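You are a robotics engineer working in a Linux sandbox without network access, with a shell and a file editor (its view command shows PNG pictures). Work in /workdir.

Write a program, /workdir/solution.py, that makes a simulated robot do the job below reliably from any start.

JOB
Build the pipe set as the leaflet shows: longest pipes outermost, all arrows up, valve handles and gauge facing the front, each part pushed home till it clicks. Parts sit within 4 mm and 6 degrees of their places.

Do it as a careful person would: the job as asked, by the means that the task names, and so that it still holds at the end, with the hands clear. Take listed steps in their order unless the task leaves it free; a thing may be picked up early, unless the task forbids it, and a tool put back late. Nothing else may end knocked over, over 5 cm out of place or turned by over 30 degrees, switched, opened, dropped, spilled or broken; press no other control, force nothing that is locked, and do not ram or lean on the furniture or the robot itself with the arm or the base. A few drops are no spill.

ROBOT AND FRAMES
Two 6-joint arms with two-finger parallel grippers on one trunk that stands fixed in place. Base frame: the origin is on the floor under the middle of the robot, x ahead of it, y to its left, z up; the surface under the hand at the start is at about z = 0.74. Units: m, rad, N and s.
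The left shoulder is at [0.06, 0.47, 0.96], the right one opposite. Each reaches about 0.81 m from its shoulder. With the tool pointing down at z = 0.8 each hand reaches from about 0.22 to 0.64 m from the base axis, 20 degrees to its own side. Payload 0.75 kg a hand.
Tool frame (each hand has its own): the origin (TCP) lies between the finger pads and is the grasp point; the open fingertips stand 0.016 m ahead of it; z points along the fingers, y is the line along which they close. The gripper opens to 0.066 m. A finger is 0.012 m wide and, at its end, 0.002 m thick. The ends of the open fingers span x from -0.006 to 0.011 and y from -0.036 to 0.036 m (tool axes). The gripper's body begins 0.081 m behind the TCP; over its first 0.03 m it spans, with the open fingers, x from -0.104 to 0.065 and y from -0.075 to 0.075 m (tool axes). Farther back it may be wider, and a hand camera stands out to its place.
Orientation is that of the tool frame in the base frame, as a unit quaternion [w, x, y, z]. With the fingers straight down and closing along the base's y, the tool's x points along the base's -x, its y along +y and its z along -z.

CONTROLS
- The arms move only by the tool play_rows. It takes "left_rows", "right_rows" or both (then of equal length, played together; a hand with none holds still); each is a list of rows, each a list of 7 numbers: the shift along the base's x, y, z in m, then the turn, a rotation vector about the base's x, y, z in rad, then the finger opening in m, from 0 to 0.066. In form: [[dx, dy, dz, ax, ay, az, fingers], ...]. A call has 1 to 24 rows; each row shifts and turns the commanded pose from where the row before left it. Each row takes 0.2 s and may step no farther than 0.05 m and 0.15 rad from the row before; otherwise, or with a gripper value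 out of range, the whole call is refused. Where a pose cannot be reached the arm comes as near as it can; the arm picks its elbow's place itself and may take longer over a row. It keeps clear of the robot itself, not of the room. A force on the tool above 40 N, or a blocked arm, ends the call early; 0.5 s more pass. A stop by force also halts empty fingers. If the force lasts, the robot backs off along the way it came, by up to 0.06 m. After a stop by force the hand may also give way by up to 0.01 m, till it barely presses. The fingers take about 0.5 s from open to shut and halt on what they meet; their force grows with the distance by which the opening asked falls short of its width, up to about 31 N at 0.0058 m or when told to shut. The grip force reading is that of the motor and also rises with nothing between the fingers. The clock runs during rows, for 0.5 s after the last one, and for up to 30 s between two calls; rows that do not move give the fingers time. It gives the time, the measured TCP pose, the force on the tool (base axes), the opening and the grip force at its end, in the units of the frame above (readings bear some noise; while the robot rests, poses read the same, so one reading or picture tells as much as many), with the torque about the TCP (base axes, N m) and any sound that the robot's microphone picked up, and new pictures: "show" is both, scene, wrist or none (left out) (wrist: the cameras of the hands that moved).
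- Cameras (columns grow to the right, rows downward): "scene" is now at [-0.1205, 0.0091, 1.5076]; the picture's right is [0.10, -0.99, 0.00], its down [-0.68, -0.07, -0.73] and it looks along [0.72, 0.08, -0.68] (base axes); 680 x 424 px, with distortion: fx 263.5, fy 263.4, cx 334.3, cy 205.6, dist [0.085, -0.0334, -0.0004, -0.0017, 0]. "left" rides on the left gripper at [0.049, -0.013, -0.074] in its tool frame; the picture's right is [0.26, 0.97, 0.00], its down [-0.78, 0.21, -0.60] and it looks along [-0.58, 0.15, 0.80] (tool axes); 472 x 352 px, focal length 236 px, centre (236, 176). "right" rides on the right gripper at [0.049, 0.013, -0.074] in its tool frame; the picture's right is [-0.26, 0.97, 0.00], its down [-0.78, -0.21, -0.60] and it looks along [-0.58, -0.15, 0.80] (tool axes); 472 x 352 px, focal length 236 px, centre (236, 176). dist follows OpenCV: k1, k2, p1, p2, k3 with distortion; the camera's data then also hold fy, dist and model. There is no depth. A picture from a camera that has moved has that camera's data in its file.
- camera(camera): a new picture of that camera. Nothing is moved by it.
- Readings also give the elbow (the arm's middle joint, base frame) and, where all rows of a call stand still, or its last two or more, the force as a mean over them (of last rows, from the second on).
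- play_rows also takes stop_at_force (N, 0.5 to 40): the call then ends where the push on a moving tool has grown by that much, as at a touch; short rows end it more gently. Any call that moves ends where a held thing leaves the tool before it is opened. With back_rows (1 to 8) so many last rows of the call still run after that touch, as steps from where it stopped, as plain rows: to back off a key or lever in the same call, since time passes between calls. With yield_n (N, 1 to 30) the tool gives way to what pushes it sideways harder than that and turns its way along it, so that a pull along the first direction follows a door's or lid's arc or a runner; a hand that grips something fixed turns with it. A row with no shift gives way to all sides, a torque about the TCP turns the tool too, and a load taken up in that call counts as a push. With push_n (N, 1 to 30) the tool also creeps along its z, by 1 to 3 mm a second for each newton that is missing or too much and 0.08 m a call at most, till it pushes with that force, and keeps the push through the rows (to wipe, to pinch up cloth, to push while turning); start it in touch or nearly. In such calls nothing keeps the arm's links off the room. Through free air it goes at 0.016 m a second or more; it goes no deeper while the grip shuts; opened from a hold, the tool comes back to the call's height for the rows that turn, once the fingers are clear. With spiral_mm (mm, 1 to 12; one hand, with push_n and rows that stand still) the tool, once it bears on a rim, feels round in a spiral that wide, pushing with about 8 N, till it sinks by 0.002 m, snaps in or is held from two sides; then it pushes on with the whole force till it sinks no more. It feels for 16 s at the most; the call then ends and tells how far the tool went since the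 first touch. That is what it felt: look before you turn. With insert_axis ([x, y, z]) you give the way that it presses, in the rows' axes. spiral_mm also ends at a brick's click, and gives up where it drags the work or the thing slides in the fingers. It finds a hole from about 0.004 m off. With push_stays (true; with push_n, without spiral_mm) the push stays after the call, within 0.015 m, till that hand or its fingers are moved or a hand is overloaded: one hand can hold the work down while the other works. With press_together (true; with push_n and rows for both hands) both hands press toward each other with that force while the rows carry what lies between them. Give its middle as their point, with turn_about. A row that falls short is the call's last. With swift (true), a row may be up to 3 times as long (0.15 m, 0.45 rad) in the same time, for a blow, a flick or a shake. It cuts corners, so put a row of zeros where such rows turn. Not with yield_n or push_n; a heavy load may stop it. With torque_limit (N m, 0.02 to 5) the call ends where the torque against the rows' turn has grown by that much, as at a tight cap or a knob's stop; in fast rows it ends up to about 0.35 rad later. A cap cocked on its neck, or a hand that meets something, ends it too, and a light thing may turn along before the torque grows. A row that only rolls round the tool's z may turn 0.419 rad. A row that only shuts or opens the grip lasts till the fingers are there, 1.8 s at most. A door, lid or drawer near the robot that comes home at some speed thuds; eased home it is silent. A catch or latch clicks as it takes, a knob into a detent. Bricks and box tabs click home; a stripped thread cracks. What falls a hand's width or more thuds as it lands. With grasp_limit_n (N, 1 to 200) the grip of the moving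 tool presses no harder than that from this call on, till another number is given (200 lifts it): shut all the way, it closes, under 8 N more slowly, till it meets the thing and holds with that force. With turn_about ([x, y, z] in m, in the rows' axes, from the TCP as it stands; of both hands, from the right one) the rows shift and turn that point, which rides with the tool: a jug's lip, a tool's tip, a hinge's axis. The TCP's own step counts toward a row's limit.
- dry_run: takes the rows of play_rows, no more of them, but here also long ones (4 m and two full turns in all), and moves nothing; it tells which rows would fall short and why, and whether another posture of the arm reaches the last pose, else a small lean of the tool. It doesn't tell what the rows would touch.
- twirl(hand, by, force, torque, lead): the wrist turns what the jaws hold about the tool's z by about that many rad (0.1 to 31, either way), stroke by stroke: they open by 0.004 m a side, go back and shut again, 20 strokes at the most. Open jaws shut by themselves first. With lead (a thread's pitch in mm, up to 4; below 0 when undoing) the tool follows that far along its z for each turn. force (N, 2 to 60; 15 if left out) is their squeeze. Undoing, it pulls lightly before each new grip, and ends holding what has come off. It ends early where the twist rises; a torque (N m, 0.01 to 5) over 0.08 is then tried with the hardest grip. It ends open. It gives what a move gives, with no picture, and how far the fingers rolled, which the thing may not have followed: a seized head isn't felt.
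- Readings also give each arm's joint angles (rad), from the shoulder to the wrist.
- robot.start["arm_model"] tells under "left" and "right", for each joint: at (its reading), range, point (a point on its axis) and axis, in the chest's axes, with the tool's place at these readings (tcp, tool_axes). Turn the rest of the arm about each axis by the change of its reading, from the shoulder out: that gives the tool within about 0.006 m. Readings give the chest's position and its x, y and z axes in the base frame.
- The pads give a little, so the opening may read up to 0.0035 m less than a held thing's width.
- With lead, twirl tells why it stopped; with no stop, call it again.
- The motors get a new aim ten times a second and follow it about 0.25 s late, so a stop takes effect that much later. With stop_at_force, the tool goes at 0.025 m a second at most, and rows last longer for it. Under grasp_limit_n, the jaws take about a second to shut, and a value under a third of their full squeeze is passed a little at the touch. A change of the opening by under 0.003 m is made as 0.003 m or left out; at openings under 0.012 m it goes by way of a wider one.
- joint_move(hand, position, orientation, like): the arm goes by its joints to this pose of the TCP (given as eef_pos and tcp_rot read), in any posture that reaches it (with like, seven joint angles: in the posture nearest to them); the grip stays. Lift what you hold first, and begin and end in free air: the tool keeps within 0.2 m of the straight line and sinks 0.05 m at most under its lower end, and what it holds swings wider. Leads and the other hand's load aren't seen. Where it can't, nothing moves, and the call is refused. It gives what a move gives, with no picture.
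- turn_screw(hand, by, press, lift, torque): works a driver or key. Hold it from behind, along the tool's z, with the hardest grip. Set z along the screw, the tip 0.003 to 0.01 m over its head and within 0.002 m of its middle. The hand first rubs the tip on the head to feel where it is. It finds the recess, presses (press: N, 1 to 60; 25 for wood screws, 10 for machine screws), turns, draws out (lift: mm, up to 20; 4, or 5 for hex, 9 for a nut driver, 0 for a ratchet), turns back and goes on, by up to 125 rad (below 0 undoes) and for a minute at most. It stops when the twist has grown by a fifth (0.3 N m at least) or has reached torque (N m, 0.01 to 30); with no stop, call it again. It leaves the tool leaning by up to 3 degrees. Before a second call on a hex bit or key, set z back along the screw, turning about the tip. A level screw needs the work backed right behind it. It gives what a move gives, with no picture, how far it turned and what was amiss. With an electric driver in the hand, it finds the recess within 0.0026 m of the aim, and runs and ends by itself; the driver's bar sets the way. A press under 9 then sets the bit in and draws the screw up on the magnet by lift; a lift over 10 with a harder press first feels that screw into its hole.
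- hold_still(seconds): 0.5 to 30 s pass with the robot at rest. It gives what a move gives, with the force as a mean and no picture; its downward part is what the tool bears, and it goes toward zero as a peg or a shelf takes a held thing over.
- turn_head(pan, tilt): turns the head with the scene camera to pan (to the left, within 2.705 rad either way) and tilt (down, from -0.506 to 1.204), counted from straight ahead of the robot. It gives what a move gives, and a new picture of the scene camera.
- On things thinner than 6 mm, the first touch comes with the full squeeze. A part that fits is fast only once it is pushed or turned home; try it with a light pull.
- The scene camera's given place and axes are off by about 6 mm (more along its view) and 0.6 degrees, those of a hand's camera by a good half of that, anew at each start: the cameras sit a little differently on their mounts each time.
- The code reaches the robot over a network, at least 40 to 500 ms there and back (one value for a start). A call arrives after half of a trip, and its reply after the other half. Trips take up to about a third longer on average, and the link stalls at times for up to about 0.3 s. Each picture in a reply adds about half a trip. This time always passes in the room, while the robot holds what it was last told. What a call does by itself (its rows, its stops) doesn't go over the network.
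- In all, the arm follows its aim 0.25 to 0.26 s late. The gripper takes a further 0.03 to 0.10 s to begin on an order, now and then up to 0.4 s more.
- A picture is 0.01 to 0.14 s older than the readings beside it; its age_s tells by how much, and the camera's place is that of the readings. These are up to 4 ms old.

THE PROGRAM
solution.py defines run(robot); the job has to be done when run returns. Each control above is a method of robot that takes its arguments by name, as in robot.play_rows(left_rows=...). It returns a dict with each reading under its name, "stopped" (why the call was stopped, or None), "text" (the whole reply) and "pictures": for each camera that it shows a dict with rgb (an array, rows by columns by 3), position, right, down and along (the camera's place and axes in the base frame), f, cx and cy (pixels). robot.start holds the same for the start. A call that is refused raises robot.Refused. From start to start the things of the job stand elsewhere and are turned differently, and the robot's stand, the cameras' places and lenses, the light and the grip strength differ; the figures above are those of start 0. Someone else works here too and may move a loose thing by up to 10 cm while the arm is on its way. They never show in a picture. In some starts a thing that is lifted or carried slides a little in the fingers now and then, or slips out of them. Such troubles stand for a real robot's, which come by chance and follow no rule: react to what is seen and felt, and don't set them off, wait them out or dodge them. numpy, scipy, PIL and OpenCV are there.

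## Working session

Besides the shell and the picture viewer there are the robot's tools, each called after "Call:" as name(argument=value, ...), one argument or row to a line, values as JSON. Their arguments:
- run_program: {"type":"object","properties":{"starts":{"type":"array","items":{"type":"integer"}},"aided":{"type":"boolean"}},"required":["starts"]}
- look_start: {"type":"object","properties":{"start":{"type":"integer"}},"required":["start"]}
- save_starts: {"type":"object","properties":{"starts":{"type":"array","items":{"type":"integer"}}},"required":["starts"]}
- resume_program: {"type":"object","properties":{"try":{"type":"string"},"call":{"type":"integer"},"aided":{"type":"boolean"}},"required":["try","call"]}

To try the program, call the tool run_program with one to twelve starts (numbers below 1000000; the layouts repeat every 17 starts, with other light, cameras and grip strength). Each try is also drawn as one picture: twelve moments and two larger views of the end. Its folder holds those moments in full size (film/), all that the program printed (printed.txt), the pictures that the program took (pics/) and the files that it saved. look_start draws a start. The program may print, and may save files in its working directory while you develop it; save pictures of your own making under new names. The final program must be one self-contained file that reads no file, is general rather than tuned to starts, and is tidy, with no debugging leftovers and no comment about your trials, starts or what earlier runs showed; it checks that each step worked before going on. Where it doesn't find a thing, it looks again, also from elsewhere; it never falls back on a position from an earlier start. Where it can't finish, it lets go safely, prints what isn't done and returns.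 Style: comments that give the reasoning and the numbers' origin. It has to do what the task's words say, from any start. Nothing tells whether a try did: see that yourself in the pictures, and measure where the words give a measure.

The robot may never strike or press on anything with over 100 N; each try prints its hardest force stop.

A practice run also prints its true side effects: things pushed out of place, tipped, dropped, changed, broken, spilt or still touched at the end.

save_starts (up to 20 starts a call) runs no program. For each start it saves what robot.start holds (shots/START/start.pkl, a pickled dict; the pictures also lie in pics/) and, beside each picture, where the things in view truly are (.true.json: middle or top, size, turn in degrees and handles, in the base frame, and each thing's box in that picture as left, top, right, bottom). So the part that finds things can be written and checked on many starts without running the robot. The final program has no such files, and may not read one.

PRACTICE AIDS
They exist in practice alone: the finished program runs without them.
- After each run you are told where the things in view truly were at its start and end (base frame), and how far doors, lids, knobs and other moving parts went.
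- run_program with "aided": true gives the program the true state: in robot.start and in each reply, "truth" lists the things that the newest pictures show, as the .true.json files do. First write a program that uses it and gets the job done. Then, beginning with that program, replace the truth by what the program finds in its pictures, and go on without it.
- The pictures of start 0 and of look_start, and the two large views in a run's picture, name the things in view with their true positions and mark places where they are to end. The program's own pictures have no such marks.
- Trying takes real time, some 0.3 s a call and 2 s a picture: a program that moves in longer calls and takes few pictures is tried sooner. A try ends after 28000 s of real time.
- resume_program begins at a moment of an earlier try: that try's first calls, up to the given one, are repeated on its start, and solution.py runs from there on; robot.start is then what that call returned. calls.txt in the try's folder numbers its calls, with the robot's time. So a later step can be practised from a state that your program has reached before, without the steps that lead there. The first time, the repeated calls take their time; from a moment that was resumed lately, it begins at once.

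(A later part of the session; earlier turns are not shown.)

```bash
cd /workdir; cat dev/s/p2_shapes.py dev/s/pb_job.py
```

```text
# ----------------------------------------------------------------------------------------------
# Shapes. Everything is made of turned and of convex solids, given in mm as measured in close-up
# pictures. They serve to recognise things, to fit their edges and to keep clear of them.
# ----------------------------------------------------------------------------------------------

TABLE, WOOD, WHITE, COPPER, RED, BLUE, YELLOW, GREY, BORE, ROBOT, OTHER = range(11)


class Lathe:
    """A turned solid. Rows: from z, to z, radius there, radius here, material."""

    def __init__(self, rows, at=(0, 0, 0), axis=Z):
        self.T = pose(np.array(at) * MM, along(axis))
        rows = np.array(rows, float)
        self.z0, self.z1, self.r0, self.r1 = rows[:, :4].T * MM
        self.material = rows[:, 4].astype(int)
        self.slope = (self.r1 - self.r0) / (self.z1 - self.z0)
        low, high = self.z0.min(), self.z1.max()
        self.centre = apply(self.T, Z * (low + high) / 2)
        self.radius = np.hypot((high - low) / 2, max(self.r0.max(), self.r1.max()))
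        self.circles = sorted(set(zip(np.r_[self.z0, self.z1], np.r_[self.r0, self.r1])))

    def cast(self, eye, rays):
        """Distance and material of the first hit of each ray."""
        o, d = (eye - self.T[:3, 3]) @ self.T[:3, :3], rays @ self.T[:3, :3]
        dz, r = d[:, 2:] + 1e-12, self.r0 + self.slope * (o[2] - self.z0)
        dd, od, oo = (d[:, :2] ** 2).sum(1)[:, None], (d[:, :2] @ o[:2])[:, None], o[:2] @ o[:2]
        a, b = dd - (self.slope * dz) ** 2, od - r * self.slope * dz
        disc = b * b - a * (oo - r * r)
        t = (-b - np.sqrt(np.maximum(disc, 0))) / (a + 1e-15)
        z = o[2] + t * dz
        t = np.where((disc > 0) & (z >= self.z0) & (z <= self.z1) & (t > 0), t, np.inf)
        cap = (np.where(dz > 0, self.z0, self.z1) - o[2]) / dz
        on_cap = (oo + 2 * cap * od + cap * cap * dd < np.where(dz > 0, self.r0, self.r1) ** 2) & (cap > 0)
        t = np.where(on_cap, cap, t)
        return t.min(1), self.material[t.argmin(1)]

    def edges(self, eye, gap):
        """Points and tangents of all rims, and of the flanks as they are seen from the eye."""
        o, points, tangents = (eye - self.T[:3, 3]) @ self.T[:3, :3], [], []
        for z, r in self.circles:
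            out = ring(r, gap)
            points.append(r * out + z * Z)
            tangents.append(out[:, [1, 0, 2]] * [-1, 1, 0])
        for z0, z1, r0, slope in zip(self.z0, self.z1, self.r0, self.slope):
            cosine, h = (r0 + slope * (o[2] - z0)) / (norm(o[:2]) + 1e-9), spread(z1 - z0, gap)
            for sign in (-1, 1) if abs(cosine) < 1 else ():
                out = spin(2, np.arctan2(o[1], o[0]) + sign * np.arccos(cosine))[:, 0]
                points.append(r0 * out + z0 * Z + np.outer(h, slope * out + Z))
                tangents.append(np.outer(np.ones(len(h)), unit(slope * out + Z)))
        return apply(self.T, np.vstack(points)), np.vstack(tangents) @ self.T[:3, :3].T

    def skin(self, gap):
        """Points and normals all over each row, hidden ones included, and their materials."""
        found = []
        for z0, z1, r0, r1, slope, material in zip(self.z0, self.z1, self.r0, self.r1, self.slope, self.material):
            hoops = [(z0 + h, r0 + slope * h, 1, -slope) for h in spread(z1 - z0, gap, 1)]
            hoops += [(z, r, 0, up) for z, rim, up in ((z0, r0, -1), (z1, r1, 1)) for r in rim - spread(rim, gap)]
            for z, r, outward, up in hoops:
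                out = ring(r, gap)
                found.append(np.c_[r * out + z * Z, unit(outward * out + up * Z), np.full(len(out), material)])
        found = np.vstack(found)
        return apply(self.T, found[:, :3]), found[:, 3:6] @ self.T[:3, :3].T, found[:, 6].astype(int)

    def contains(self, points):
        p = apply(inv(self.T), points)
        r, z = norm(p[:, :2])[:, None], p[:, 2:]
        return ((z > self.z0) & (z < self.z1) & (r < self.r0 + self.slope * (z - self.z0))).any(1)


class Hull:
    """The convex solid spanned by its corners."""

    def __init__(self, corners, material):
        self.corners, self.material = np.array(corners, float) * MM, material
        hull = ConvexHull(self.corners)
        self.planes, face = np.unique(hull.equations.round(7), axis=0, return_inverse=True)
        self.triangles, self.normals = self.corners[hull.simplices], hull.equations[:, :3]
        face = face.ravel()
        self.lines = [np.delete(self.triangles[i], k, 0) for i, beside in enumerate(hull.neighbors)
                      for k, j in enumerate(beside) if face[i] < face[j]]
        self.centre = self.corners.mean(0)
        self.radius = norm(self.corners - self.centre).max()

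    def cast(self, eye, rays):
        rate = rays @ self.planes[:, :3].T + 1e-12
        t = -(self.planes[:, :3] @ eye + self.planes[:, 3]) / rate
        enter, leave = np.where(rate < 0, t, -np.inf).max(1), np.where(rate > 0, t, np.inf).min(1)
        return np.where((enter < leave) & (enter > 0), enter, np.inf), np.full(len(rays), self.material)

    def edges(self, eye, gap):
        found = [(a + np.outer(h, unit(b - a)), np.outer(np.ones(len(h)), unit(b - a)))
                 for a, b in self.lines for h in [spread(norm(b - a), gap)]]
        return tuple(np.vstack(x) for x in zip(*found))

    def skin(self, gap):
        points, normals = [], []
        for (a, b, c), normal in zip(self.triangles, self.normals):
            u, v = np.meshgrid(*(spread(norm(e), gap / 2, 1) / norm(e) for e in (b - a, c - a)))
            p = (a + u[..., None] * (b - a) + v[..., None] * (c - a))[u + v <= 1]
            points.append(p[thinned(p, gap)])
            normals.append(np.tile(normal, (len(points[-1]), 1)))
        return np.vstack(points), np.vstack(normals), np.full(sum(map(len, points)), self.material)

    def contains(self, points):
        return (points @ self.planes[:, :3].T + self.planes[:, 3] < 0).all(1)


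def spread(length, gap, at_least=0):
    """Evenly spread places along a length, about a gap apart."""
    n = max(round(length / gap), at_least)
    return (np.arange(n) + 0.5) * length / max(n, 1)


def ring(radius, gap):
    """Outward directions round a circle, about a gap apart."""
    return spin(2, spread(2 * np.pi, gap / radius, 3))[..., 0]


def box(x, y, z, material):
    return Hull(list(itertools.product(x, y, z)), material)


def cast(eye, rays, things):
    """Distance, material and index of the first thing that each ray hits. Things: (solids, pose)."""
    depth, material, which = np.full(len(rays), 9.0), np.full(len(rays), TABLE), np.full(len(rays), -1)
    for k, (solids, T) in enumerate(things):
        o, d = (eye - T[:3, 3]) @ T[:3, :3], rays @ T[:3, :3]
        centres, radii = np.array([s.centre for s in solids]) - o, np.array([s.radius for s in solids])
        near = (centres @ d.T) ** 2 > ((centres ** 2).sum(1) - radii ** 2)[:, None]
        for solid, i in zip(solids, map(np.flatnonzero, near)):
            if len(i):
                t, m = solid.cast(o, d[i])
                first = t < depth[i]
                depth[i[first]], material[i[first]], which[i[first]] = t[first], m[first], k
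    return depth, material, which


SKIN_GAP = 2.5


class Shape:
    """Solids, with points on their common surface.

    Twins are the turns (rotation vectors) after which it looks much the same. A half turn about
    the axis flip changes next to nothing in its outline; signs may name the spot (a box, in mm)
    in which arrow heads or a dial tell those two ways apart.
    """

    def __init__(self, solids, twins=(), flip=None, signs=None):
        self.solids, self.flip, self.signs = solids, None, None
        points, normals, materials = (np.concatenate(x) for x in zip(*(s.skin(SKIN_GAP * MM) for s in solids)))
        bare = ~np.any([s.contains(points + normals * 0.02 * MM) for s in solids], 0)
        self.points, self.normals, self.materials = points[bare], normals[bare], materials[bare]
        self.centre = (self.points.min(0) + self.points.max(0)) / 2
        self.radius, self.area = norm(self.points - self.centre).max(), bare.sum() * SKIN_GAP ** 2
        self.twins = [self.turned(turn) for turn in twins]
        if flip is not None:
            self.flip = self.turned(np.pi * flip)
        if signs:
            marked = box(*signs, OTHER).contains(self.points)
            self.signs, self.sign_normals = self.points[marked], self.normals[marked]

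    def turned(self, turn):
        return moved(np.eye(4), np.r_[0, 0, 0, turn], self.centre * Z)


PIPE_RADIUS = 7.5
DEPTH = 27     # how far a pipe is in a socket when it has clicked
BEND = 38      # from a socket's mouth to the middle of its tee or elbow
PITCH = 90     # from one socket of the board to the next
RUN_Y, RUN_Z = 5, 37  # the axis of the pipe runs on the board
BOARD_HALF = np.array([205, 50]) * MM


def socket(mouth, inward, length, nut=WHITE):
    """A push-fit end: dark bore, collet, ribbed nut, collar, and the fitting's body as far as length."""
    return Lathe([(-0.05, 0, 7.7, 7.7, BORE), (0, 2, 11, 11, WHITE), (2, 2.8, 9.7, 9.7, WHITE),
                  (2.8, 10.6, 10.4, 14.4, nut), (10.6, 24.5, 14.7, 14.7, nut), (24.5, 27.3, 14.2, 14.2, WHITE),
                  (27.3, length, 11, 11, WHITE)], mouth, inward)


def knee(at):
    """The ball at the corner of an elbow."""
    z = np.array([-10.9, -8, -3, 3, 8, 10.9])
    r = np.sqrt(11 ** 2 - z ** 2)
    return Lathe(np.c_[z[:-1], z[1:], r[:-1], r[1:], np.full(5, WHITE)], at)


def rod(start, end, radius, material):
    axis = np.subtract(end, start)
    return Lathe([(0, norm(axis), radius, radius, material)], start, axis)


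def board_solids():
    """x runs from HOT to COLD, and the labels are at the front, which is -y."""
    solids = [box((-205, 205), (-50, 50), (0, 18), WOOD)]
    for side, colour in ((-1, RED), (1, BLUE)):
        def run(x, z=RUN_Z):
            return side * x, RUN_Y, z
        solids += [box((side * 25, side * 155), (-45, -23), (18, 18.2), colour), knee(run(45)),
                   socket(run(45 + BEND), -side * X, BEND), socket(run(135 - BEND), side * X, BEND),
                   socket(run(135 + BEND), -side * X, BEND), rod(run(83), run(97), PIPE_RADIUS, COPPER),
                   rod(run(173), run(205), PIPE_RADIUS, COPPER)]
        solids += [socket(run(x, RUN_Z + BEND), -Z, BEND) for x in (45, 135)]
        solids += [Hull([(side * x + dx, RUN_Y + s * y, z) for dx in (-5, 5) for s in (-1, 1)
                         for y, z in ((9.5, 18), (9.5, 41), (4, 46.5))], WHITE) for x in (90, 186)]
    return solids


def pipe_solids(length, body, tape):
    r, cuts = PIPE_RADIUS, (0, length - 51, length - 29.7, length)
    bore = 6.8 if body == COPPER else 5.3
    return [Lathe([(a, b, r, r, m) for a, b, m in zip(cuts, cuts[1:], (body, tape, body))]
                  + [(-0.05, length + 0.05, bore, bore, BORE)])]


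def cover_solids(colour):
    return [Lathe([(0, 0.8, 13.6, 14.2, colour), (0.8, 8.7, 14.2, 14.2, colour), (8.7, 12.7, 14.2, 12.3, colour),
                   (-0.05, 12.75, 7.7, 7.7, BORE)])]


def valve_solids(colour):
    head, shaft = [(-9.7, 42), (9.7, 42), (0, 56.4)], list(itertools.product((-4.3, 4.3), (21, 42)))
    return [socket((0, 0, 0), Z, 38), socket((0, 0, 76), -Z, 38), rod((0, 0, 38), (0, -16.4, 38), 7.6, WHITE),
            *(Hull([(x, y, z) for x, z in outline for y in (-24, -16.4)], colour) for outline in (head, shaft))]


def check_valve_solids():
    return [socket((0, 0, 0), Z, 31.3), socket((0, 0, 82), -Z, 31.3), rod((0, 0, 31.3), (0, 0, 50.7), 12.6, YELLOW)]


def gauge_solids():
    corners = 12 * spin(2, np.arange(6) * np.pi / 3)[..., 0]
    case = [(-12.5, -3.4, 24.5, 24.5, WHITE), (-3.4, 9.6, 23.6, 23.6, WHITE), (9.6, 11.4, 23.6, 22.1, WHITE)]
    return [socket((0, 0, 0), Z, 34), Hull([*(corners + 34 * Z), *(corners + 41.4 * Z)], YELLOW),
            box((-6.1, 6.1), (-6.1, 6.1), (41.4, 54), YELLOW), Lathe(case, (0, 0, 77.1), Y)]


def plug_solids():
    return [Lathe([(0, 30, PIPE_RADIUS, PIPE_RADIUS, GREY), (30, 48, 9.4, 9.4, GREY)])]


def bridge_solids():
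    solids = [rod((-7, 0, BEND), (7, 0, BEND), PIPE_RADIUS, COPPER)]
    for side, colour in ((-1, RED), (1, BLUE)):
        solids += [socket((side * 45, 0, 0), Z, BEND, colour), socket((side * 7, 0, BEND), side * X, BEND),
                   knee((side * 45, 0, BEND))]
    return solids


def pipe_stand_solids():
    return [box((-98, 98), (-55.5, 55.5), (0, 26), WOOD)]


def peg_board_solids():
    pegs = ((-72, -42), (-3.5, -42), (64, -42), (-73, 42), (16, 42), (75, 42))
    return [box((-100, 100), (-67.5, 67.5), (0, 12), WOOD), *(rod((*p, 12), (*p, 32), 6, WOOD) for p in pegs)]


# A finger, by slices along the tool's z: z, x from, x to, and how far its inner and outer faces
# lie beyond half the opening. From the task's figures and the other hand's view of it.
FINGER = np.array([(16, -1, 8, 0, 2), (0, -7, 12, 0.5, 9), (-17.5, -14, 16, 2, 17), (-37.5, -24, 24, 4.5, 25),
                   (-52, -29, 28, 6, 28), (-72, -23, 21, 6, 28)])
# The rest of the hand as boxes: cross bar, motor, the big and the small camera, wrist.
HAND_BOXES = [((-37, 21), (-76, 76), (-96, -72)), ((-42, 14), (-24, 24), (-135, -96)),
              ((-122, -42), (-26, 26), (-138, -96)), ((21, 63), (-25, 25), (-92, -70)),
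              ((-26, 26), (-26, 26), (-205, -135))]
FINGERS = [[Hull([(x, side * y, z) for z, *s in FINGER for x in s[:2] for y in s[2:]], ROBOT)] for side in (-1, 1)]
HAND_SOLIDS = [box(*b, ROBOT) for b in HAND_BOXES]


def finger_balls():
    """Balls (centre, radius) that fill the finger on the +y side."""
    balls = []
    for z in (14.5, 11, 7, 2, -4, -11, -19, -29, -41, -54, -66):
        x0, x1, y0, y1 = (np.interp(-z, -FINGER[:, 0], FINGER[:, k]) for k in range(1, 5))
        r = (y1 - y0) / 2
        balls += [(x, y0 + r, z, r) for x in np.linspace(x0 + 0.8 * r, x1 - 0.8 * r, 3)]
    return np.array(balls) * MM


def box_balls(sides):
    """Balls that fill a box, a little proud of its faces so as to cover most of its corners."""
    r = min(b - a for a, b in sides) / 2
    grid = [np.linspace(a + r, b - r, int(np.ceil((b - a - 2 * r) / (1.5 * r))) + 1) for a, b in sides]
    return np.array([(*c, 1.2 * r) for c in itertools.product(*grid)]) * MM


FINGER_BALLS, BODY_BALLS = finger_balls(), np.vstack([box_balls(b) for b in HAND_BOXES])
# ----------------------------------------------------------------------------------------------
# The job.
# ----------------------------------------------------------------------------------------------

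NUT, WAIST = 29.4, 22  # across a fitting's ribbed nut, and across its body
COVER_FOOT = 22.5        # where a cover comes to rest, counted from the foot of its pipe
ROUND_Z, ROUND_X = spin(2, TURNS) @ Y, spin(0, TURNS) @ Y


def on_axis(lines, *rows):
    """Sites to grip on a part's own axis, from rows of height, width and cost."""
    return [((0, 0, height), lines, width, cost) for height, width, cost in rows]


def pipe(name, length, body, tape, base, seat):
    # The tape of the shortest pipes is in their middle, so only its arrows tell which end is up.
    arrows = dict(flip=Y, signs=((-9, 9), (-9, 9), (length - 39.5, length - 33)))
    shape = Shape(pipe_solids(length, body, tape), **arrows if length < 90 else dict(twins=[np.pi * Y]))
    # Held near its middle, a pipe does not swing in the fingers.
    sites = on_axis([Y], *((h, 2 * PIPE_RADIUS, ((h - 0.6 * length) / 35) ** 2) for h in range(length - 12, 20, -11)))
    return Part(name, shape, tape, sites=sites, base=base, seat=pose(np.array(seat) * MM))


def top_of(thing):
    """Where, on its axis, the next part's foot comes to lie: a socket's depth below its top."""
    return np.array([0, 0, round(2 * thing.shape.centre[2] / MM) - DEPTH])


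def pipe_set():
    """The board, the two holders, and the parts in the leaflet's order."""
    board = Part("board", Shape(board_solids(), [np.pi * Z]), front=True, flat=True,
                 sites=[((x, RUN_Y, RUN_Z + BEND - 18), ROUND_Z, NUT, 0) for x in (-PITCH / 2, PITCH / 2)])
    holders = [Thing("pipe stand", Shape(pipe_stand_solids()), flat=True),
               Thing("peg board", Shape(peg_board_solids(), [np.pi * Z]), flat=True)]

    def fitting(name, shape, key, base, sites, front=False):
        return Part(name, shape, key, front, sites=sites, base=base, seat=pose(top_of(base) * MM), crown=2 * shape.centre * Z)

    risers = [pipe(name, length, body, tape, board, (x * PITCH, RUN_Y, RUN_Z + BEND - DEPTH))
              for name, length, body, tape, x in (
                  ("red taped copper pipe", 94, COPPER, RED, -0.5), ("blue taped copper pipe", 82, COPPER, BLUE, 0.5),
                  ("long copper pipe", 118, COPPER, RED, -1.5), ("long plastic pipe", 118, WHITE, BLUE, 1.5))]
    rings = {colour: Shape(cover_solids(colour), [np.pi * Y]) for colour in (RED, BLUE)}
    covers = [Part("collet cover on the " + riser.name, rings[riser.key], riser.key,
                   sites=on_axis([Y], (6, 29, 0), (8, 29, 0.2)), base=riser, seat=pose(COVER_FOOT * MM * Z),
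                   travel=(top_of(riser)[2] + DEPTH - COVER_FOOT) * MM) for riser in risers]
    rolls = [a * DEG * Z for a in (-90, -60, -30, 30, 60, 90)]
    body = on_axis(ROUND_Z, (18, NUT, 0.3), (38, WAIST, 0), (58, NUT, 0.2)) + [((0, -6.3, 38), [Y, -Y], 35.3, 1.5)]
    valves = [fitting(name, Shape(valve_solids(riser.key), rolls, Y), riser.key, riser, body, front=True)
              for name, riser in zip(("red service valve", "blue service valve"), risers)]
    check = fitting("check valve", Shape(check_valve_solids(), flip=Y, signs=((-13, 13), (-13, 13), (42, 49))),
                    YELLOW, risers[2], on_axis([Y], (18, NUT, 0.3), (41, 25.2, 0), (64, NUT, 0.3)))
    # Held by its flat faces, the gauge squares up to the fingers.
    dial = Shape(gauge_solids(), rolls[1:], Z, ((-12, 12), (-14, -12), (65, 89)))
    faces = [((0, -0.5, height), [Y, -Y], 25, 0) for height in (70, 84)]
    gauge = fitting("gauge", dial, YELLOW, risers[3], on_axis(ROUND_Z, (18, NUT, 1.5), (38, 22, 2.5)) + faces, front=True)
    uppers = [pipe("red taped plastic pipe", 82, WHITE, RED, valves[0], top_of(valves[0])),
              pipe("blue taped plastic pipe", 94, WHITE, BLUE, valves[1], top_of(valves[1]))]
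    plug = fitting("blanking plug", Shape(plug_solids(), [np.pi * Y]), GREY, check,
                   on_axis([Y], (38, 20, 0), (42, 20, 0.2), (16, 15, 0.5)) + on_axis([Z, -Z], (24, 48, 2)))
    # It is the red end of the link that clicks, and of a push on the blue half that end gets little.
    nuts = [((side * x, 0, z), lines, NUT, cost + 2 * (side > 0)) for side in (-1, 1)
            for x, z, lines, cost in ((23, BEND, ROUND_X, 0), (17, BEND, ROUND_X, 0.8), (45, 12, ROUND_Z, 2))]
    bridge = fitting("test link", Shape(bridge_solids()), RED, uppers[0], nuts, front=True)
    bridge.seat[0, 3], bridge.crown[0] = PITCH / 2 * MM, -25 * MM
    return board, holders, [*risers, *covers, *valves, check, gauge, *uppers, plug, bridge]


def run(robot):
    fitter = Fitter(robot)
    try:
        fitter.build()
    except Trouble as trouble:
        print("Stopped: %s." % trouble)
    finally:
        fitter.withdraw()
    for part in fitter.parts:
        if part.parent is not part.base:
            print("Not done: the %s is not fitted." % part.name)
        elif part.off is not None and (norm(part.off[:3]) > 4 * MM or norm(part.off[3:]) > 6 * DEG):
            print("In doubt: the %s clicked, but looks %.0f mm and %.0f degrees off."
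                  % (part.name, norm(part.off[:3]) / MM, norm(part.off[3:]) / DEG))
    print("%d of %d parts have clicked home." % (sum(p.parent is p.base for p in fitter.parts), len(fitter.parts)))
```

```bash
cd /workdir; cat dev/s/p4_views.py dev/s/p5_fit.py
```

```text
# ----------------------------------------------------------------------------------------------
# Pictures of the hand cameras, and the calibration of both arms from them.
# ----------------------------------------------------------------------------------------------

TABLE_Z = 0.74
LINK = [rod((0, 0, -20), (0, 0, 320), 30, ROBOT)]
# How far off the joint readings, then the camera's place and axes on the hand, are expected to be.
ARM_ERRORS = np.r_[np.array([2, 1, 1, 5, 2, 2]) * DEG, np.array([4, 2, 4]) * MM, [0.005] * 3]


# The looks of each material, from pictures in various light: log red / green, log blue / green and
# log brightness; then their spread in saturation, hue and brightness.
LOOKS = np.array([(0, 0, 0, 0.035, 0.028, 0.3), (0.25, -0.335, 4.55, 0.055, 0.028, 0.3),
                  (-0.005, 0.02, 5.05, 0.028, 0.024, 0.3), (0.49, -0.42, 4.25, 0.14, 0.06, 0.38),
                  (0.9, -0.045, 4.45, 0.2, 0.05, 0.3), (-0.31, 0.52, 4.5, 0.15, 0.06, 0.3),
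                  (0.19, -0.76, 4.4, 0.17, 0.06, 0.45), (-0.04, 0.055, 4.5, 0.025, 0.022, 0.25),
                  (0, 0, 3.0, 0.25, 0.25, 0.35), (0, 0, 3.75, 0.03, 0.03, 0.22)])


class Palette:
    """Tells materials by their colour in one camera.

    The fingers are a neutral black and always in view, so they show the cast of the light. The
    table's colour is whatever most of the table shows.
    """

    def __init__(self):
        self.fingers, self.tables = [], []

    def features(self, colour):
        colour = colour * (32 / np.mean(self.fingers, 0)).astype(np.float32)
        red, green, blue = np.moveaxis(np.log(colour + 12), -1, 0)
        return np.stack([red - green, blue - green, np.log(colour.mean(-1) + 12)], -1)

    def learn(self, view):
        colour, rays = view.blocks(8).reshape(-1, 3), view.rays(view.grid(8).reshape(-1, 2))
        which = cast(view.eye, rays, view.robot)[2]
        fingers = colour[(which == 0) | (which == 1)]
        self.fingers.append(fingers[fingers.sum(1) <= np.median(fingers.sum(1))].mean(0))
        spot = view.eye + rays * (TABLE_Z - view.eye[2]) / np.minimum(rays[:, 2:], -1e-3)
        self.tables.append(colour[(which < 0) & (abs(spot[:, 0] - 0.42) < 0.15) & (abs(spot[:, 1]) < 0.55)])
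        table = self.features(np.vstack(self.tables[:12]))
        for _ in range(3):
            off = norm(table[:, :2] - np.median(table[:, :2], 0))
            table = table[off <= np.quantile(off, 0.65)]
        self.looks = LOOKS.astype(np.float32)
        self.looks[TABLE, :3] = np.median(table, 0)

    def likeness(self, colour):
        """For each colour, the chance of each material; the last is anything else."""
        a, b, light = np.moveaxis(self.features(colour)[..., None, :] - self.looks[:, :3], -1, 0)
        hue, spreads = np.arctan2(self.looks[:, 1], self.looks[:, 0]), self.looks[:, 3:].T
        far = (((a * np.cos(hue) + b * np.sin(hue)) / spreads[0]) ** 2
               + ((b * np.cos(hue) - a * np.sin(hue)) / spreads[1]) ** 2 + (light / spreads[2]) ** 2)
        chance = np.insert((1 + far / 7) ** -5 / spreads.prod(0), OTHER, 4, -1)  # a bell with long tails
        return chance / chance.sum(-1, keepdims=True)


def robot_solids(side, q, width):
    """An arm as (solids, pose) pairs, for casting rays."""
    joints, _, T = chain(side, q)
    links = [(LINK, pose(joints[k], along(joints[k + 1] - joints[k]))) for k in (1, 2)]
    return [(FINGERS[0], T @ pose(-Y * width / 2)), (FINGERS[1], T @ pose(Y * width / 2)), (HAND_SOLIDS, T), *links]


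class View:
    """A picture, with how both arms stood when it was taken."""

    def __init__(self, picture, arm, other):
        self.rgb, self.f = picture["rgb"], picture["f"]
        self.size = np.array(self.rgb.shape[1::-1])
        self.middle = np.array([picture["cx"], picture["cy"]]) - 0.5  # pixel centres at whole numbers
        self.arm, self.stood = arm, {a: (a.reading, a.width) for a in (arm, other)}
        self.shift = np.zeros(6)  # what its own hand is off by beyond that, about the camera
        self.place()
        arm.palette.learn(self)

    def place(self):
        """Work out the poses of the camera and the arms from their errors as they are known now."""
        q = {arm: reading + arm.errors[:6] for arm, (reading, _) in self.stood.items()}
        self.tools = {arm: tool_pose(arm.side, q[arm]) for arm in q}
        off = moved(np.eye(4), self.shift, apply(self.tools[self.arm], self.arm.camera()[:3, 3]))
        self.robot = [(solids, off @ T if arm is self.arm else T)
                      for arm in q for solids, T in robot_solids(arm.side, q[arm], self.stood[arm][1])]
        tool = self.tools[self.arm] = off @ self.tools[self.arm]
        self.T = tool @ self.arm.camera()  # finer than the picture's own data, which are rounded to 1 mm
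        # How the camera shifts and turns with each of its arm's errors.
        self.response = np.hstack([jacobian(self.arm.side, q[self.arm], self.eye), np.kron(np.eye(2), tool[:3, :3])])

    @property
    def eye(self):
        return self.T[:3, 3]

    def project(self, points):
        """Pixels of points; those behind the camera fall far outside the picture."""
        p = (points - self.eye) @ self.T[:3, :3]
        return np.where(p[..., 2:] > 0.02, p[..., :2] / np.maximum(p[..., 2:], 0.02) * self.f + self.middle, -999)

    def rays(self, pixels):
        return unit(np.insert((pixels - self.middle) / self.f, 2, 1, -1)) @ self.T[:3, :3].T

    def inside(self, pixels, margin=0):
        return ((pixels >= margin) & (pixels <= self.size - 1 - margin)).all(-1)

    def grid(self, step):
        """The middles of square blocks of that many pixels, by row and column."""
        return np.stack(np.meshgrid(*(np.arange(n // step) for n in self.size)), -1) * step + (step - 1) / 2

    def blocks(self, step):
        """The mean colour of those blocks."""
        return cv2.resize(self.rgb, tuple(self.size // step), interpolation=cv2.INTER_AREA).astype(np.float32)

    def robot_mask(self):
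        """The pixels that show the robot, with a margin."""
        pixels = self.grid(4)
        hit = cast(self.eye, self.rays(pixels.reshape(-1, 2)), self.robot)[2] >= 0
        wide = cv2.dilate(hit.reshape(pixels.shape[:2]).astype(np.uint8), np.ones((3, 3)))
        return cv2.resize(wide, tuple(self.size), interpolation=cv2.INTER_NEAREST) > 0


def matched_rays(views):
    """Rows: the numbers of two views, and the rays (camera axes) in which both see one feature."""
    sift, features, rows = cv2.SIFT_create(contrastThreshold=0.02, enable_precise_upscale=True), [], []
    for view in views:
        grey = cv2.cvtColor(view.rgb, cv2.COLOR_RGB2GRAY)
        spots, looks = sift.detectAndCompute(grey, (~view.robot_mask()).astype(np.uint8))
        looks = np.ones((0, 128)) if looks is None else looks
        rays = np.insert((np.reshape([s.pt for s in spots], (-1, 2)) - view.middle) / view.f, 2, 1, 1)
        features.append((rays, unit(np.sqrt(looks))))
    for a, b in itertools.combinations([k for k, (rays, _) in enumerate(features) if len(rays) > 12], 2):
        alike = features[a][1] @ features[b][1].T
        best, gap = alike.argmax(1), 1 - np.partition(alike, -2, 1)[:, -2:]
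        sure = (gap[:, 1] < 0.64 * gap[:, 0]) & (alike.argmax(0)[best] == np.arange(len(best)))
        A, B = features[a][0][sure], features[b][0][best[sure]]
        if len(A) >= 12:
            good = cv2.findEssentialMat(A[:, :2], B[:, :2], np.eye(3), cv2.RANSAC, 0.99, 1 / views[a].f, 200)[1]
            if good is not None and good.sum() >= max(12, 0.3 * len(A)):
                rows.append(np.c_[np.tile([a, b], (len(A), 1)), A, B][good[:, 0] > 0])
    if not rows:
        raise Trouble("the pictures have nothing in common")
    return np.vstack(rows)


def calibrate(arms, views):
    """Find the arms' errors for which the rays to the same feature meet.

    Returns the information matrix of the errors, in units of ARM_ERRORS.
    """
    rows = matched_rays(views)
    a, b = rows[:, :2].T.astype(int)
    _, pair, count = np.unique(a * len(views) + b, return_inverse=True, return_counts=True)
    noise = 0.3 * np.sqrt(1 + count[pair] / 6)  # pixels; the matches of one pair share their errors
    for scale in (20, 10, 5, 3, 2, 1, 0.7, 0.7, 0.7):
        T, response = np.array([v.T for v in views]), np.array([error_response(arms, v) for v in views])
        A, B = (T[a, :3, :3] @ rows[:, 2:5, None])[..., 0], (T[b, :3, :3] @ rows[:, 5:, None])[..., 0]
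        base = T[b, :3, 3] - T[a, :3, 3]
        across, by_a, by_b = np.cross(A, B), np.cross(B, base), np.cross(base, A)
        per_pixel = np.hypot(*(norm((g[:, None] @ T[k, :3, :2])[:, 0]) for g, k in ((by_a, a), (by_b, b)))) / views[0].f
        miss = (base * across).sum(1) / per_pixel
        # The scale of the base line drops out of a miss in pixels, hence the term along it.
        by_base = across - unit(base) * (unit(base) * across).sum(1)[:, None]
        J = (np.c_[-by_base, np.cross(A, by_a)][:, None] @ response[a]
             + np.c_[by_base, np.cross(B, by_b)][:, None] @ response[b])[:, 0] / per_pixel[:, None]
        weight = 1 / (noise * max(1, scale / 2)) ** 2 / (1 + (miss / scale) ** 2)
        known = (J.T * weight) @ J + np.eye(24)
        so_far = np.concatenate([arm.errors / ARM_ERRORS for arm in arms])
        correct(arms, views, -np.linalg.solve(known, J.T @ (weight * miss) + so_far))
    return known


def error_response(arms, view):
    """How a camera moves with the errors of both arms, in units of ARM_ERRORS."""
    return np.hstack([view.response * ARM_ERRORS * (arm is view.arm) for arm in arms])


def correct(arms, views, change):
    for arm, part in zip(arms, change.reshape(2, 12)):
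        arm.errors = arm.errors + part * ARM_ERRORS
    for view in views:
        view.place()
# ----------------------------------------------------------------------------------------------
# Things, and fitting their poses to the edges in pictures.
# ----------------------------------------------------------------------------------------------

@dataclass(eq=False)
class Thing:
    name: str
    shape: Shape
    key: int = WOOD           # the colour by which it is looked for
    front: bool = False       # whether its turn about its own z matters
    flat: bool = False        # whether it always lies flat on the table
    local: np.ndarray = None  # the pose in the parent's frame; None while it is not known
    parent: object = None     # the arm that holds it or the thing that it sits in; None: the base
    clues: np.ndarray = None  # what pictures have told so far of which way round it is

    @property
    def middle(self):
        return self.shape.centre if self.shape else 0.4 * X

    def frame(self, view=None):
        """The parent's pose, now or when that picture was taken."""
        if isinstance(self.parent, Arm):
            return view.tools[self.parent] if view else self.parent.T
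        return self.parent.pose(view) if self.parent else np.eye(4)

    def pose(self, view=None):
        return self.frame(view) @ self.local

    def centre(self, view=None):
        return apply(self.pose(view), self.middle)

    def lineage(self):
        return [self] + (self.parent.lineage() if isinstance(self.parent, Thing) else [])

    def attach(self, parent, T=None):
        """Give it another parent, where it is or at the pose T."""
        T = self.pose() if T is None else T
        self.parent = parent
        self.local = inv(self.frame()) @ T


def outline(view, wanted, scene, gap=3):
    """Where the edges of the wanted things should show, about gap pixels apart.

    Gives their points, pixels and normals in the picture, the materials behind and before the
    normals, and the index of their thing in wanted. The rest of the scene may hide them.
    """
    found = [np.zeros((0, 7))]
    for k, thing in enumerate(wanted):
        T, centre = thing.pose(view), thing.centre(view)
        step = gap * norm(centre - view.eye) / view.f
        if angle_between(centre - view.eye, view.T[:3, 2]) < 0.9 + thing.shape.radius / norm(centre - view.eye):
            points, tangents = map(np.vstack, zip(*(s.edges(apply(inv(T), view.eye), step) for s in thing.shape.solids)))
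            found.append(np.c_[apply(T, points), tangents @ T[:3, :3].T, np.full(len(points), k)])
    found = np.vstack(found)
    found = found[view.inside(view.project(found[:, :3]), 3)]
    points, owner, pixels = found[:, :3], found[:, 6].astype(int), view.project(found[:, :3])
    normals = unit(view.project(points + 1e-4 * found[:, 3:6]) - pixels) @ [[0, 1], [-1, 0]]
    # Two rays to each side tell whether this is an edge between two fields of some width.
    solids = [(t.shape.solids, t.pose(view)) for t in [*wanted, *(t for t in scene if t not in wanted)]]
    beside = np.concatenate([pixels + shift * normals for shift in (-0.2, 0.2, -1.2, 1.2)])
    hits = [x.reshape(4, -1) for x in cast(view.eye, view.rays(beside), solids + view.robot)]
    flip = hits[0][1] < hits[0][0]
    normals[flip] *= -1
    depth, material, which = (np.where(flip, x[[1, 0, 3, 2]], x) for x in hits)
    distance, drop = norm(points - view.eye), depth[1] - depth[0]
    good = ((abs(depth[0] - distance) < 2 * MM + 0.012 * distance) & ((material[0] != material[1]) | (drop > 6 * MM))
            & ((which[0] == owner) | (which[1] == owner) & (drop < 2 * MM)) & (material[:2] == material[2:]).all(0))
    return points[good], pixels[good], normals[good], material[0, good], material[1, good], owner[good]


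def edges_near(view, pixels, normals, inner, outer, reach):
    """The three best edges along each normal: how far off each is, and how well it suits (0 to 1)."""
    steps = np.arange(-reach - 2, reach + 7)
    at, image = pixels[:, None] + steps[:, None] * normals[:, None], view.rgb.astype(np.float32)
    tangents = normals[:, None, ::-1] * [1, -1]
    left, mid, right = (cv2.remap(image, (at + k * tangents).astype(np.float32), None, cv2.INTER_LINEAR,
                                  borderMode=cv2.BORDER_REPLICATE) for k in (-1, 0, 1))
    colour = (left + mid + right) / 3
    slope, aslant = norm(colour[:, 2:] - colour[:, :-2]), norm(left - right)[:, 2:-6]
    before, here, after = slope[:, :-6], slope[:, 1:-5], slope[:, 2:-4]
    offset = steps[2:-6] + 0.5 * (before - after) / np.minimum(before - 2 * here + after, -1e-3)
    strength = np.maximum(here - aslant, 0) ** 2 * ((here > before) & (here >= after))
    faint = 2 + 0.1 * colour[:, 2:-6].mean(-1)  # contrast counts in proportion to the brightness
    # The colours should go over from the one material to the other.
    seen = view.arm.palette.likeness(colour)
    inside, outside = (np.take_along_axis(seen, material[:, None, None], 2)[..., 0] for material in (inner, outer))
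    wall = (outer[:, None] == TABLE) * seen[:, -3:, [WHITE, GREY, OTHER]].sum(2).mean(1, keepdims=True)
    lead = (inside * (1 - wall * inside[:, -3:].mean(1, keepdims=True)) - outside)[:, :-4]
    change = np.clip((lead[:, :-4] + lead[:, 1:-3] - lead[:, 3:-1] - lead[:, 4:]) / 3, 0, 1)
    # That tells nothing of white before a white wall. There the outline is the edge beyond which all is calm.
    stir = np.maximum.accumulate(slope[:, ::-1], 1)[:, ::-1][:, 4:-2]
    change = np.maximum(change, 0.8 * wall * np.exp(-(stir / (0.5 * faint + 0.12 * here)) ** 2))
    suits = strength / (strength + faint ** 2) * np.where(inner[:, None] == outer[:, None], 0.15, 0.04 + change)
    best = np.argsort(-suits, 1)[:, :3]
    return np.take_along_axis(offset, best, 1), np.take_along_axis(suits, best, 1)


def leave(shift, turn):
    """How far off a pose may be, in mm and degrees: one number for all axes, or one for each."""
    return np.r_[np.ones(3) * shift * MM, np.ones(3) * turn * DEG]


VIEW_SLACK = leave(0.5, 0.1)  # what is left of a camera's error after calibration


def fit(views, free, scene, reach=8, slack=None, known=None):
    """Move the free things ({thing: leave, in the parent's axes}) till their edges match the views.

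    Each camera may shift a little; one that is given a slack of its own ({view: leave}) stays
    shifted. Given what is known of the arms' errors, those are corrected as well, and known is
    updated. Returns for each thing that moves the number of edge points that were found where
    they should be, and the number that should show.
    """
    wanted, arms = [t for t in scene if any(a in free for a in t.lineage())], sorted(views[0].stood, key=lambda a: a.side)
    first = {t: 6 * k for k, t in enumerate(free)}
    own, errors = 6 * len(free), 24 * (known is not None)
    total, tally, slack = np.zeros(own + errors), {}, slack or {}
    for reach in (reach, 4) if reach > 4 else (reach,):
        seen = []
        for view in views:
            points, pixels, normals, inner, outer, owner = outline(view, wanted, scene)
            if not len(points):
                continue
            # How far an edge moves along its normal when its point moves.
            p = (points - view.eye) @ view.T[:3, :3]
            pull = np.c_[normals, -(normals * p[:, :2]).sum(1) / p[:, 2]] * view.f / p[:, 2:] @ view.T[:3, :3].T
            camera = -np.c_[pull, np.cross(points - view.eye, pull)]
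            camera[np.array([t.parent is view.arm for t in wanted])[owner]] = 0  # what it holds moves with it
            J = np.zeros((len(points), own + errors))
            for k, thing in enumerate(wanted):
                for mover in (a for a in thing.lineage() if a in free):
                    i, R = owner == k, mover.frame(view)[:3, :3]
                    J[i, first[mover]:first[mover] + 6] = np.c_[
                        pull[i] @ R, np.cross(points[i] - mover.centre(view), pull[i]) @ R] * free[mover]
            if errors:
                J[:, own:] = camera @ error_response(arms, view)
            seen.append((view, slack.get(view, VIEW_SLACK), J, camera, owner, inner != outer,
                         *edges_near(view, pixels, normals, inner, outer, reach)))
        prior = np.eye(own + errors)
        if errors:
            prior[own:, own:] = known
        step, shifts, tally = np.zeros(own + errors), np.zeros((len(seen), 6)), np.zeros((len(wanted), 2))
        for blur in [*np.geomspace(reach / 1.5, 0.7, 9), 0.7, 0.7]:
            H, g, backs = prior.copy(), -prior @ total, []
            tally[:] = 0
            for (view, scale, J, camera, owner, clear, offset, suits), shift in zip(seen, shifts):
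                C = camera * scale
                miss = offset - (J @ step + C @ shift)[:, None]
                share = suits * np.exp(-0.5 * (miss / blur) ** 2)
                share /= share.sum(1, keepdims=True) + 0.06
                # Neighbouring points err alike, so each counts as if it were good to two blurs only.
                weight, target = share.sum(1) / (2 * blur) ** 2, (share * offset).sum(1) / (2 * blur) ** 2
                # The camera's own shift is eliminated here and worked out again below.
                loose, link = np.linalg.inv((C.T * weight) @ C + np.eye(6)), (C.T * weight) @ J
                drag = C.T @ target - view.shift * scale / (scale ** 2 + 1e-12)
                H += (J.T * weight) @ J - link.T @ loose @ link
                g += J.T @ target - link.T @ loose @ drag
                backs.append((loose, link, drag))
                np.add.at(tally, owner, np.c_[share.sum(1) * clear, clear])
            step = np.linalg.solve(H, g)
            shifts = [loose @ (drag - link @ step) for loose, link, drag in backs]
        total += step
        for (view, scale, *_), shift in zip(seen, shifts):
            if view in slack:
                view.shift = view.shift + shift * scale
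                view.place()
        for thing, k in first.items():
            thing.local = moved(thing.local, step[k:k + 6] * free[thing], apply(thing.local, thing.middle))
        if errors:
            correct(arms, views, step[own:])
    if errors:
        known[:] = np.linalg.inv(np.linalg.inv(H)[own:, own:])
    return dict(zip(wanted, tally))
```

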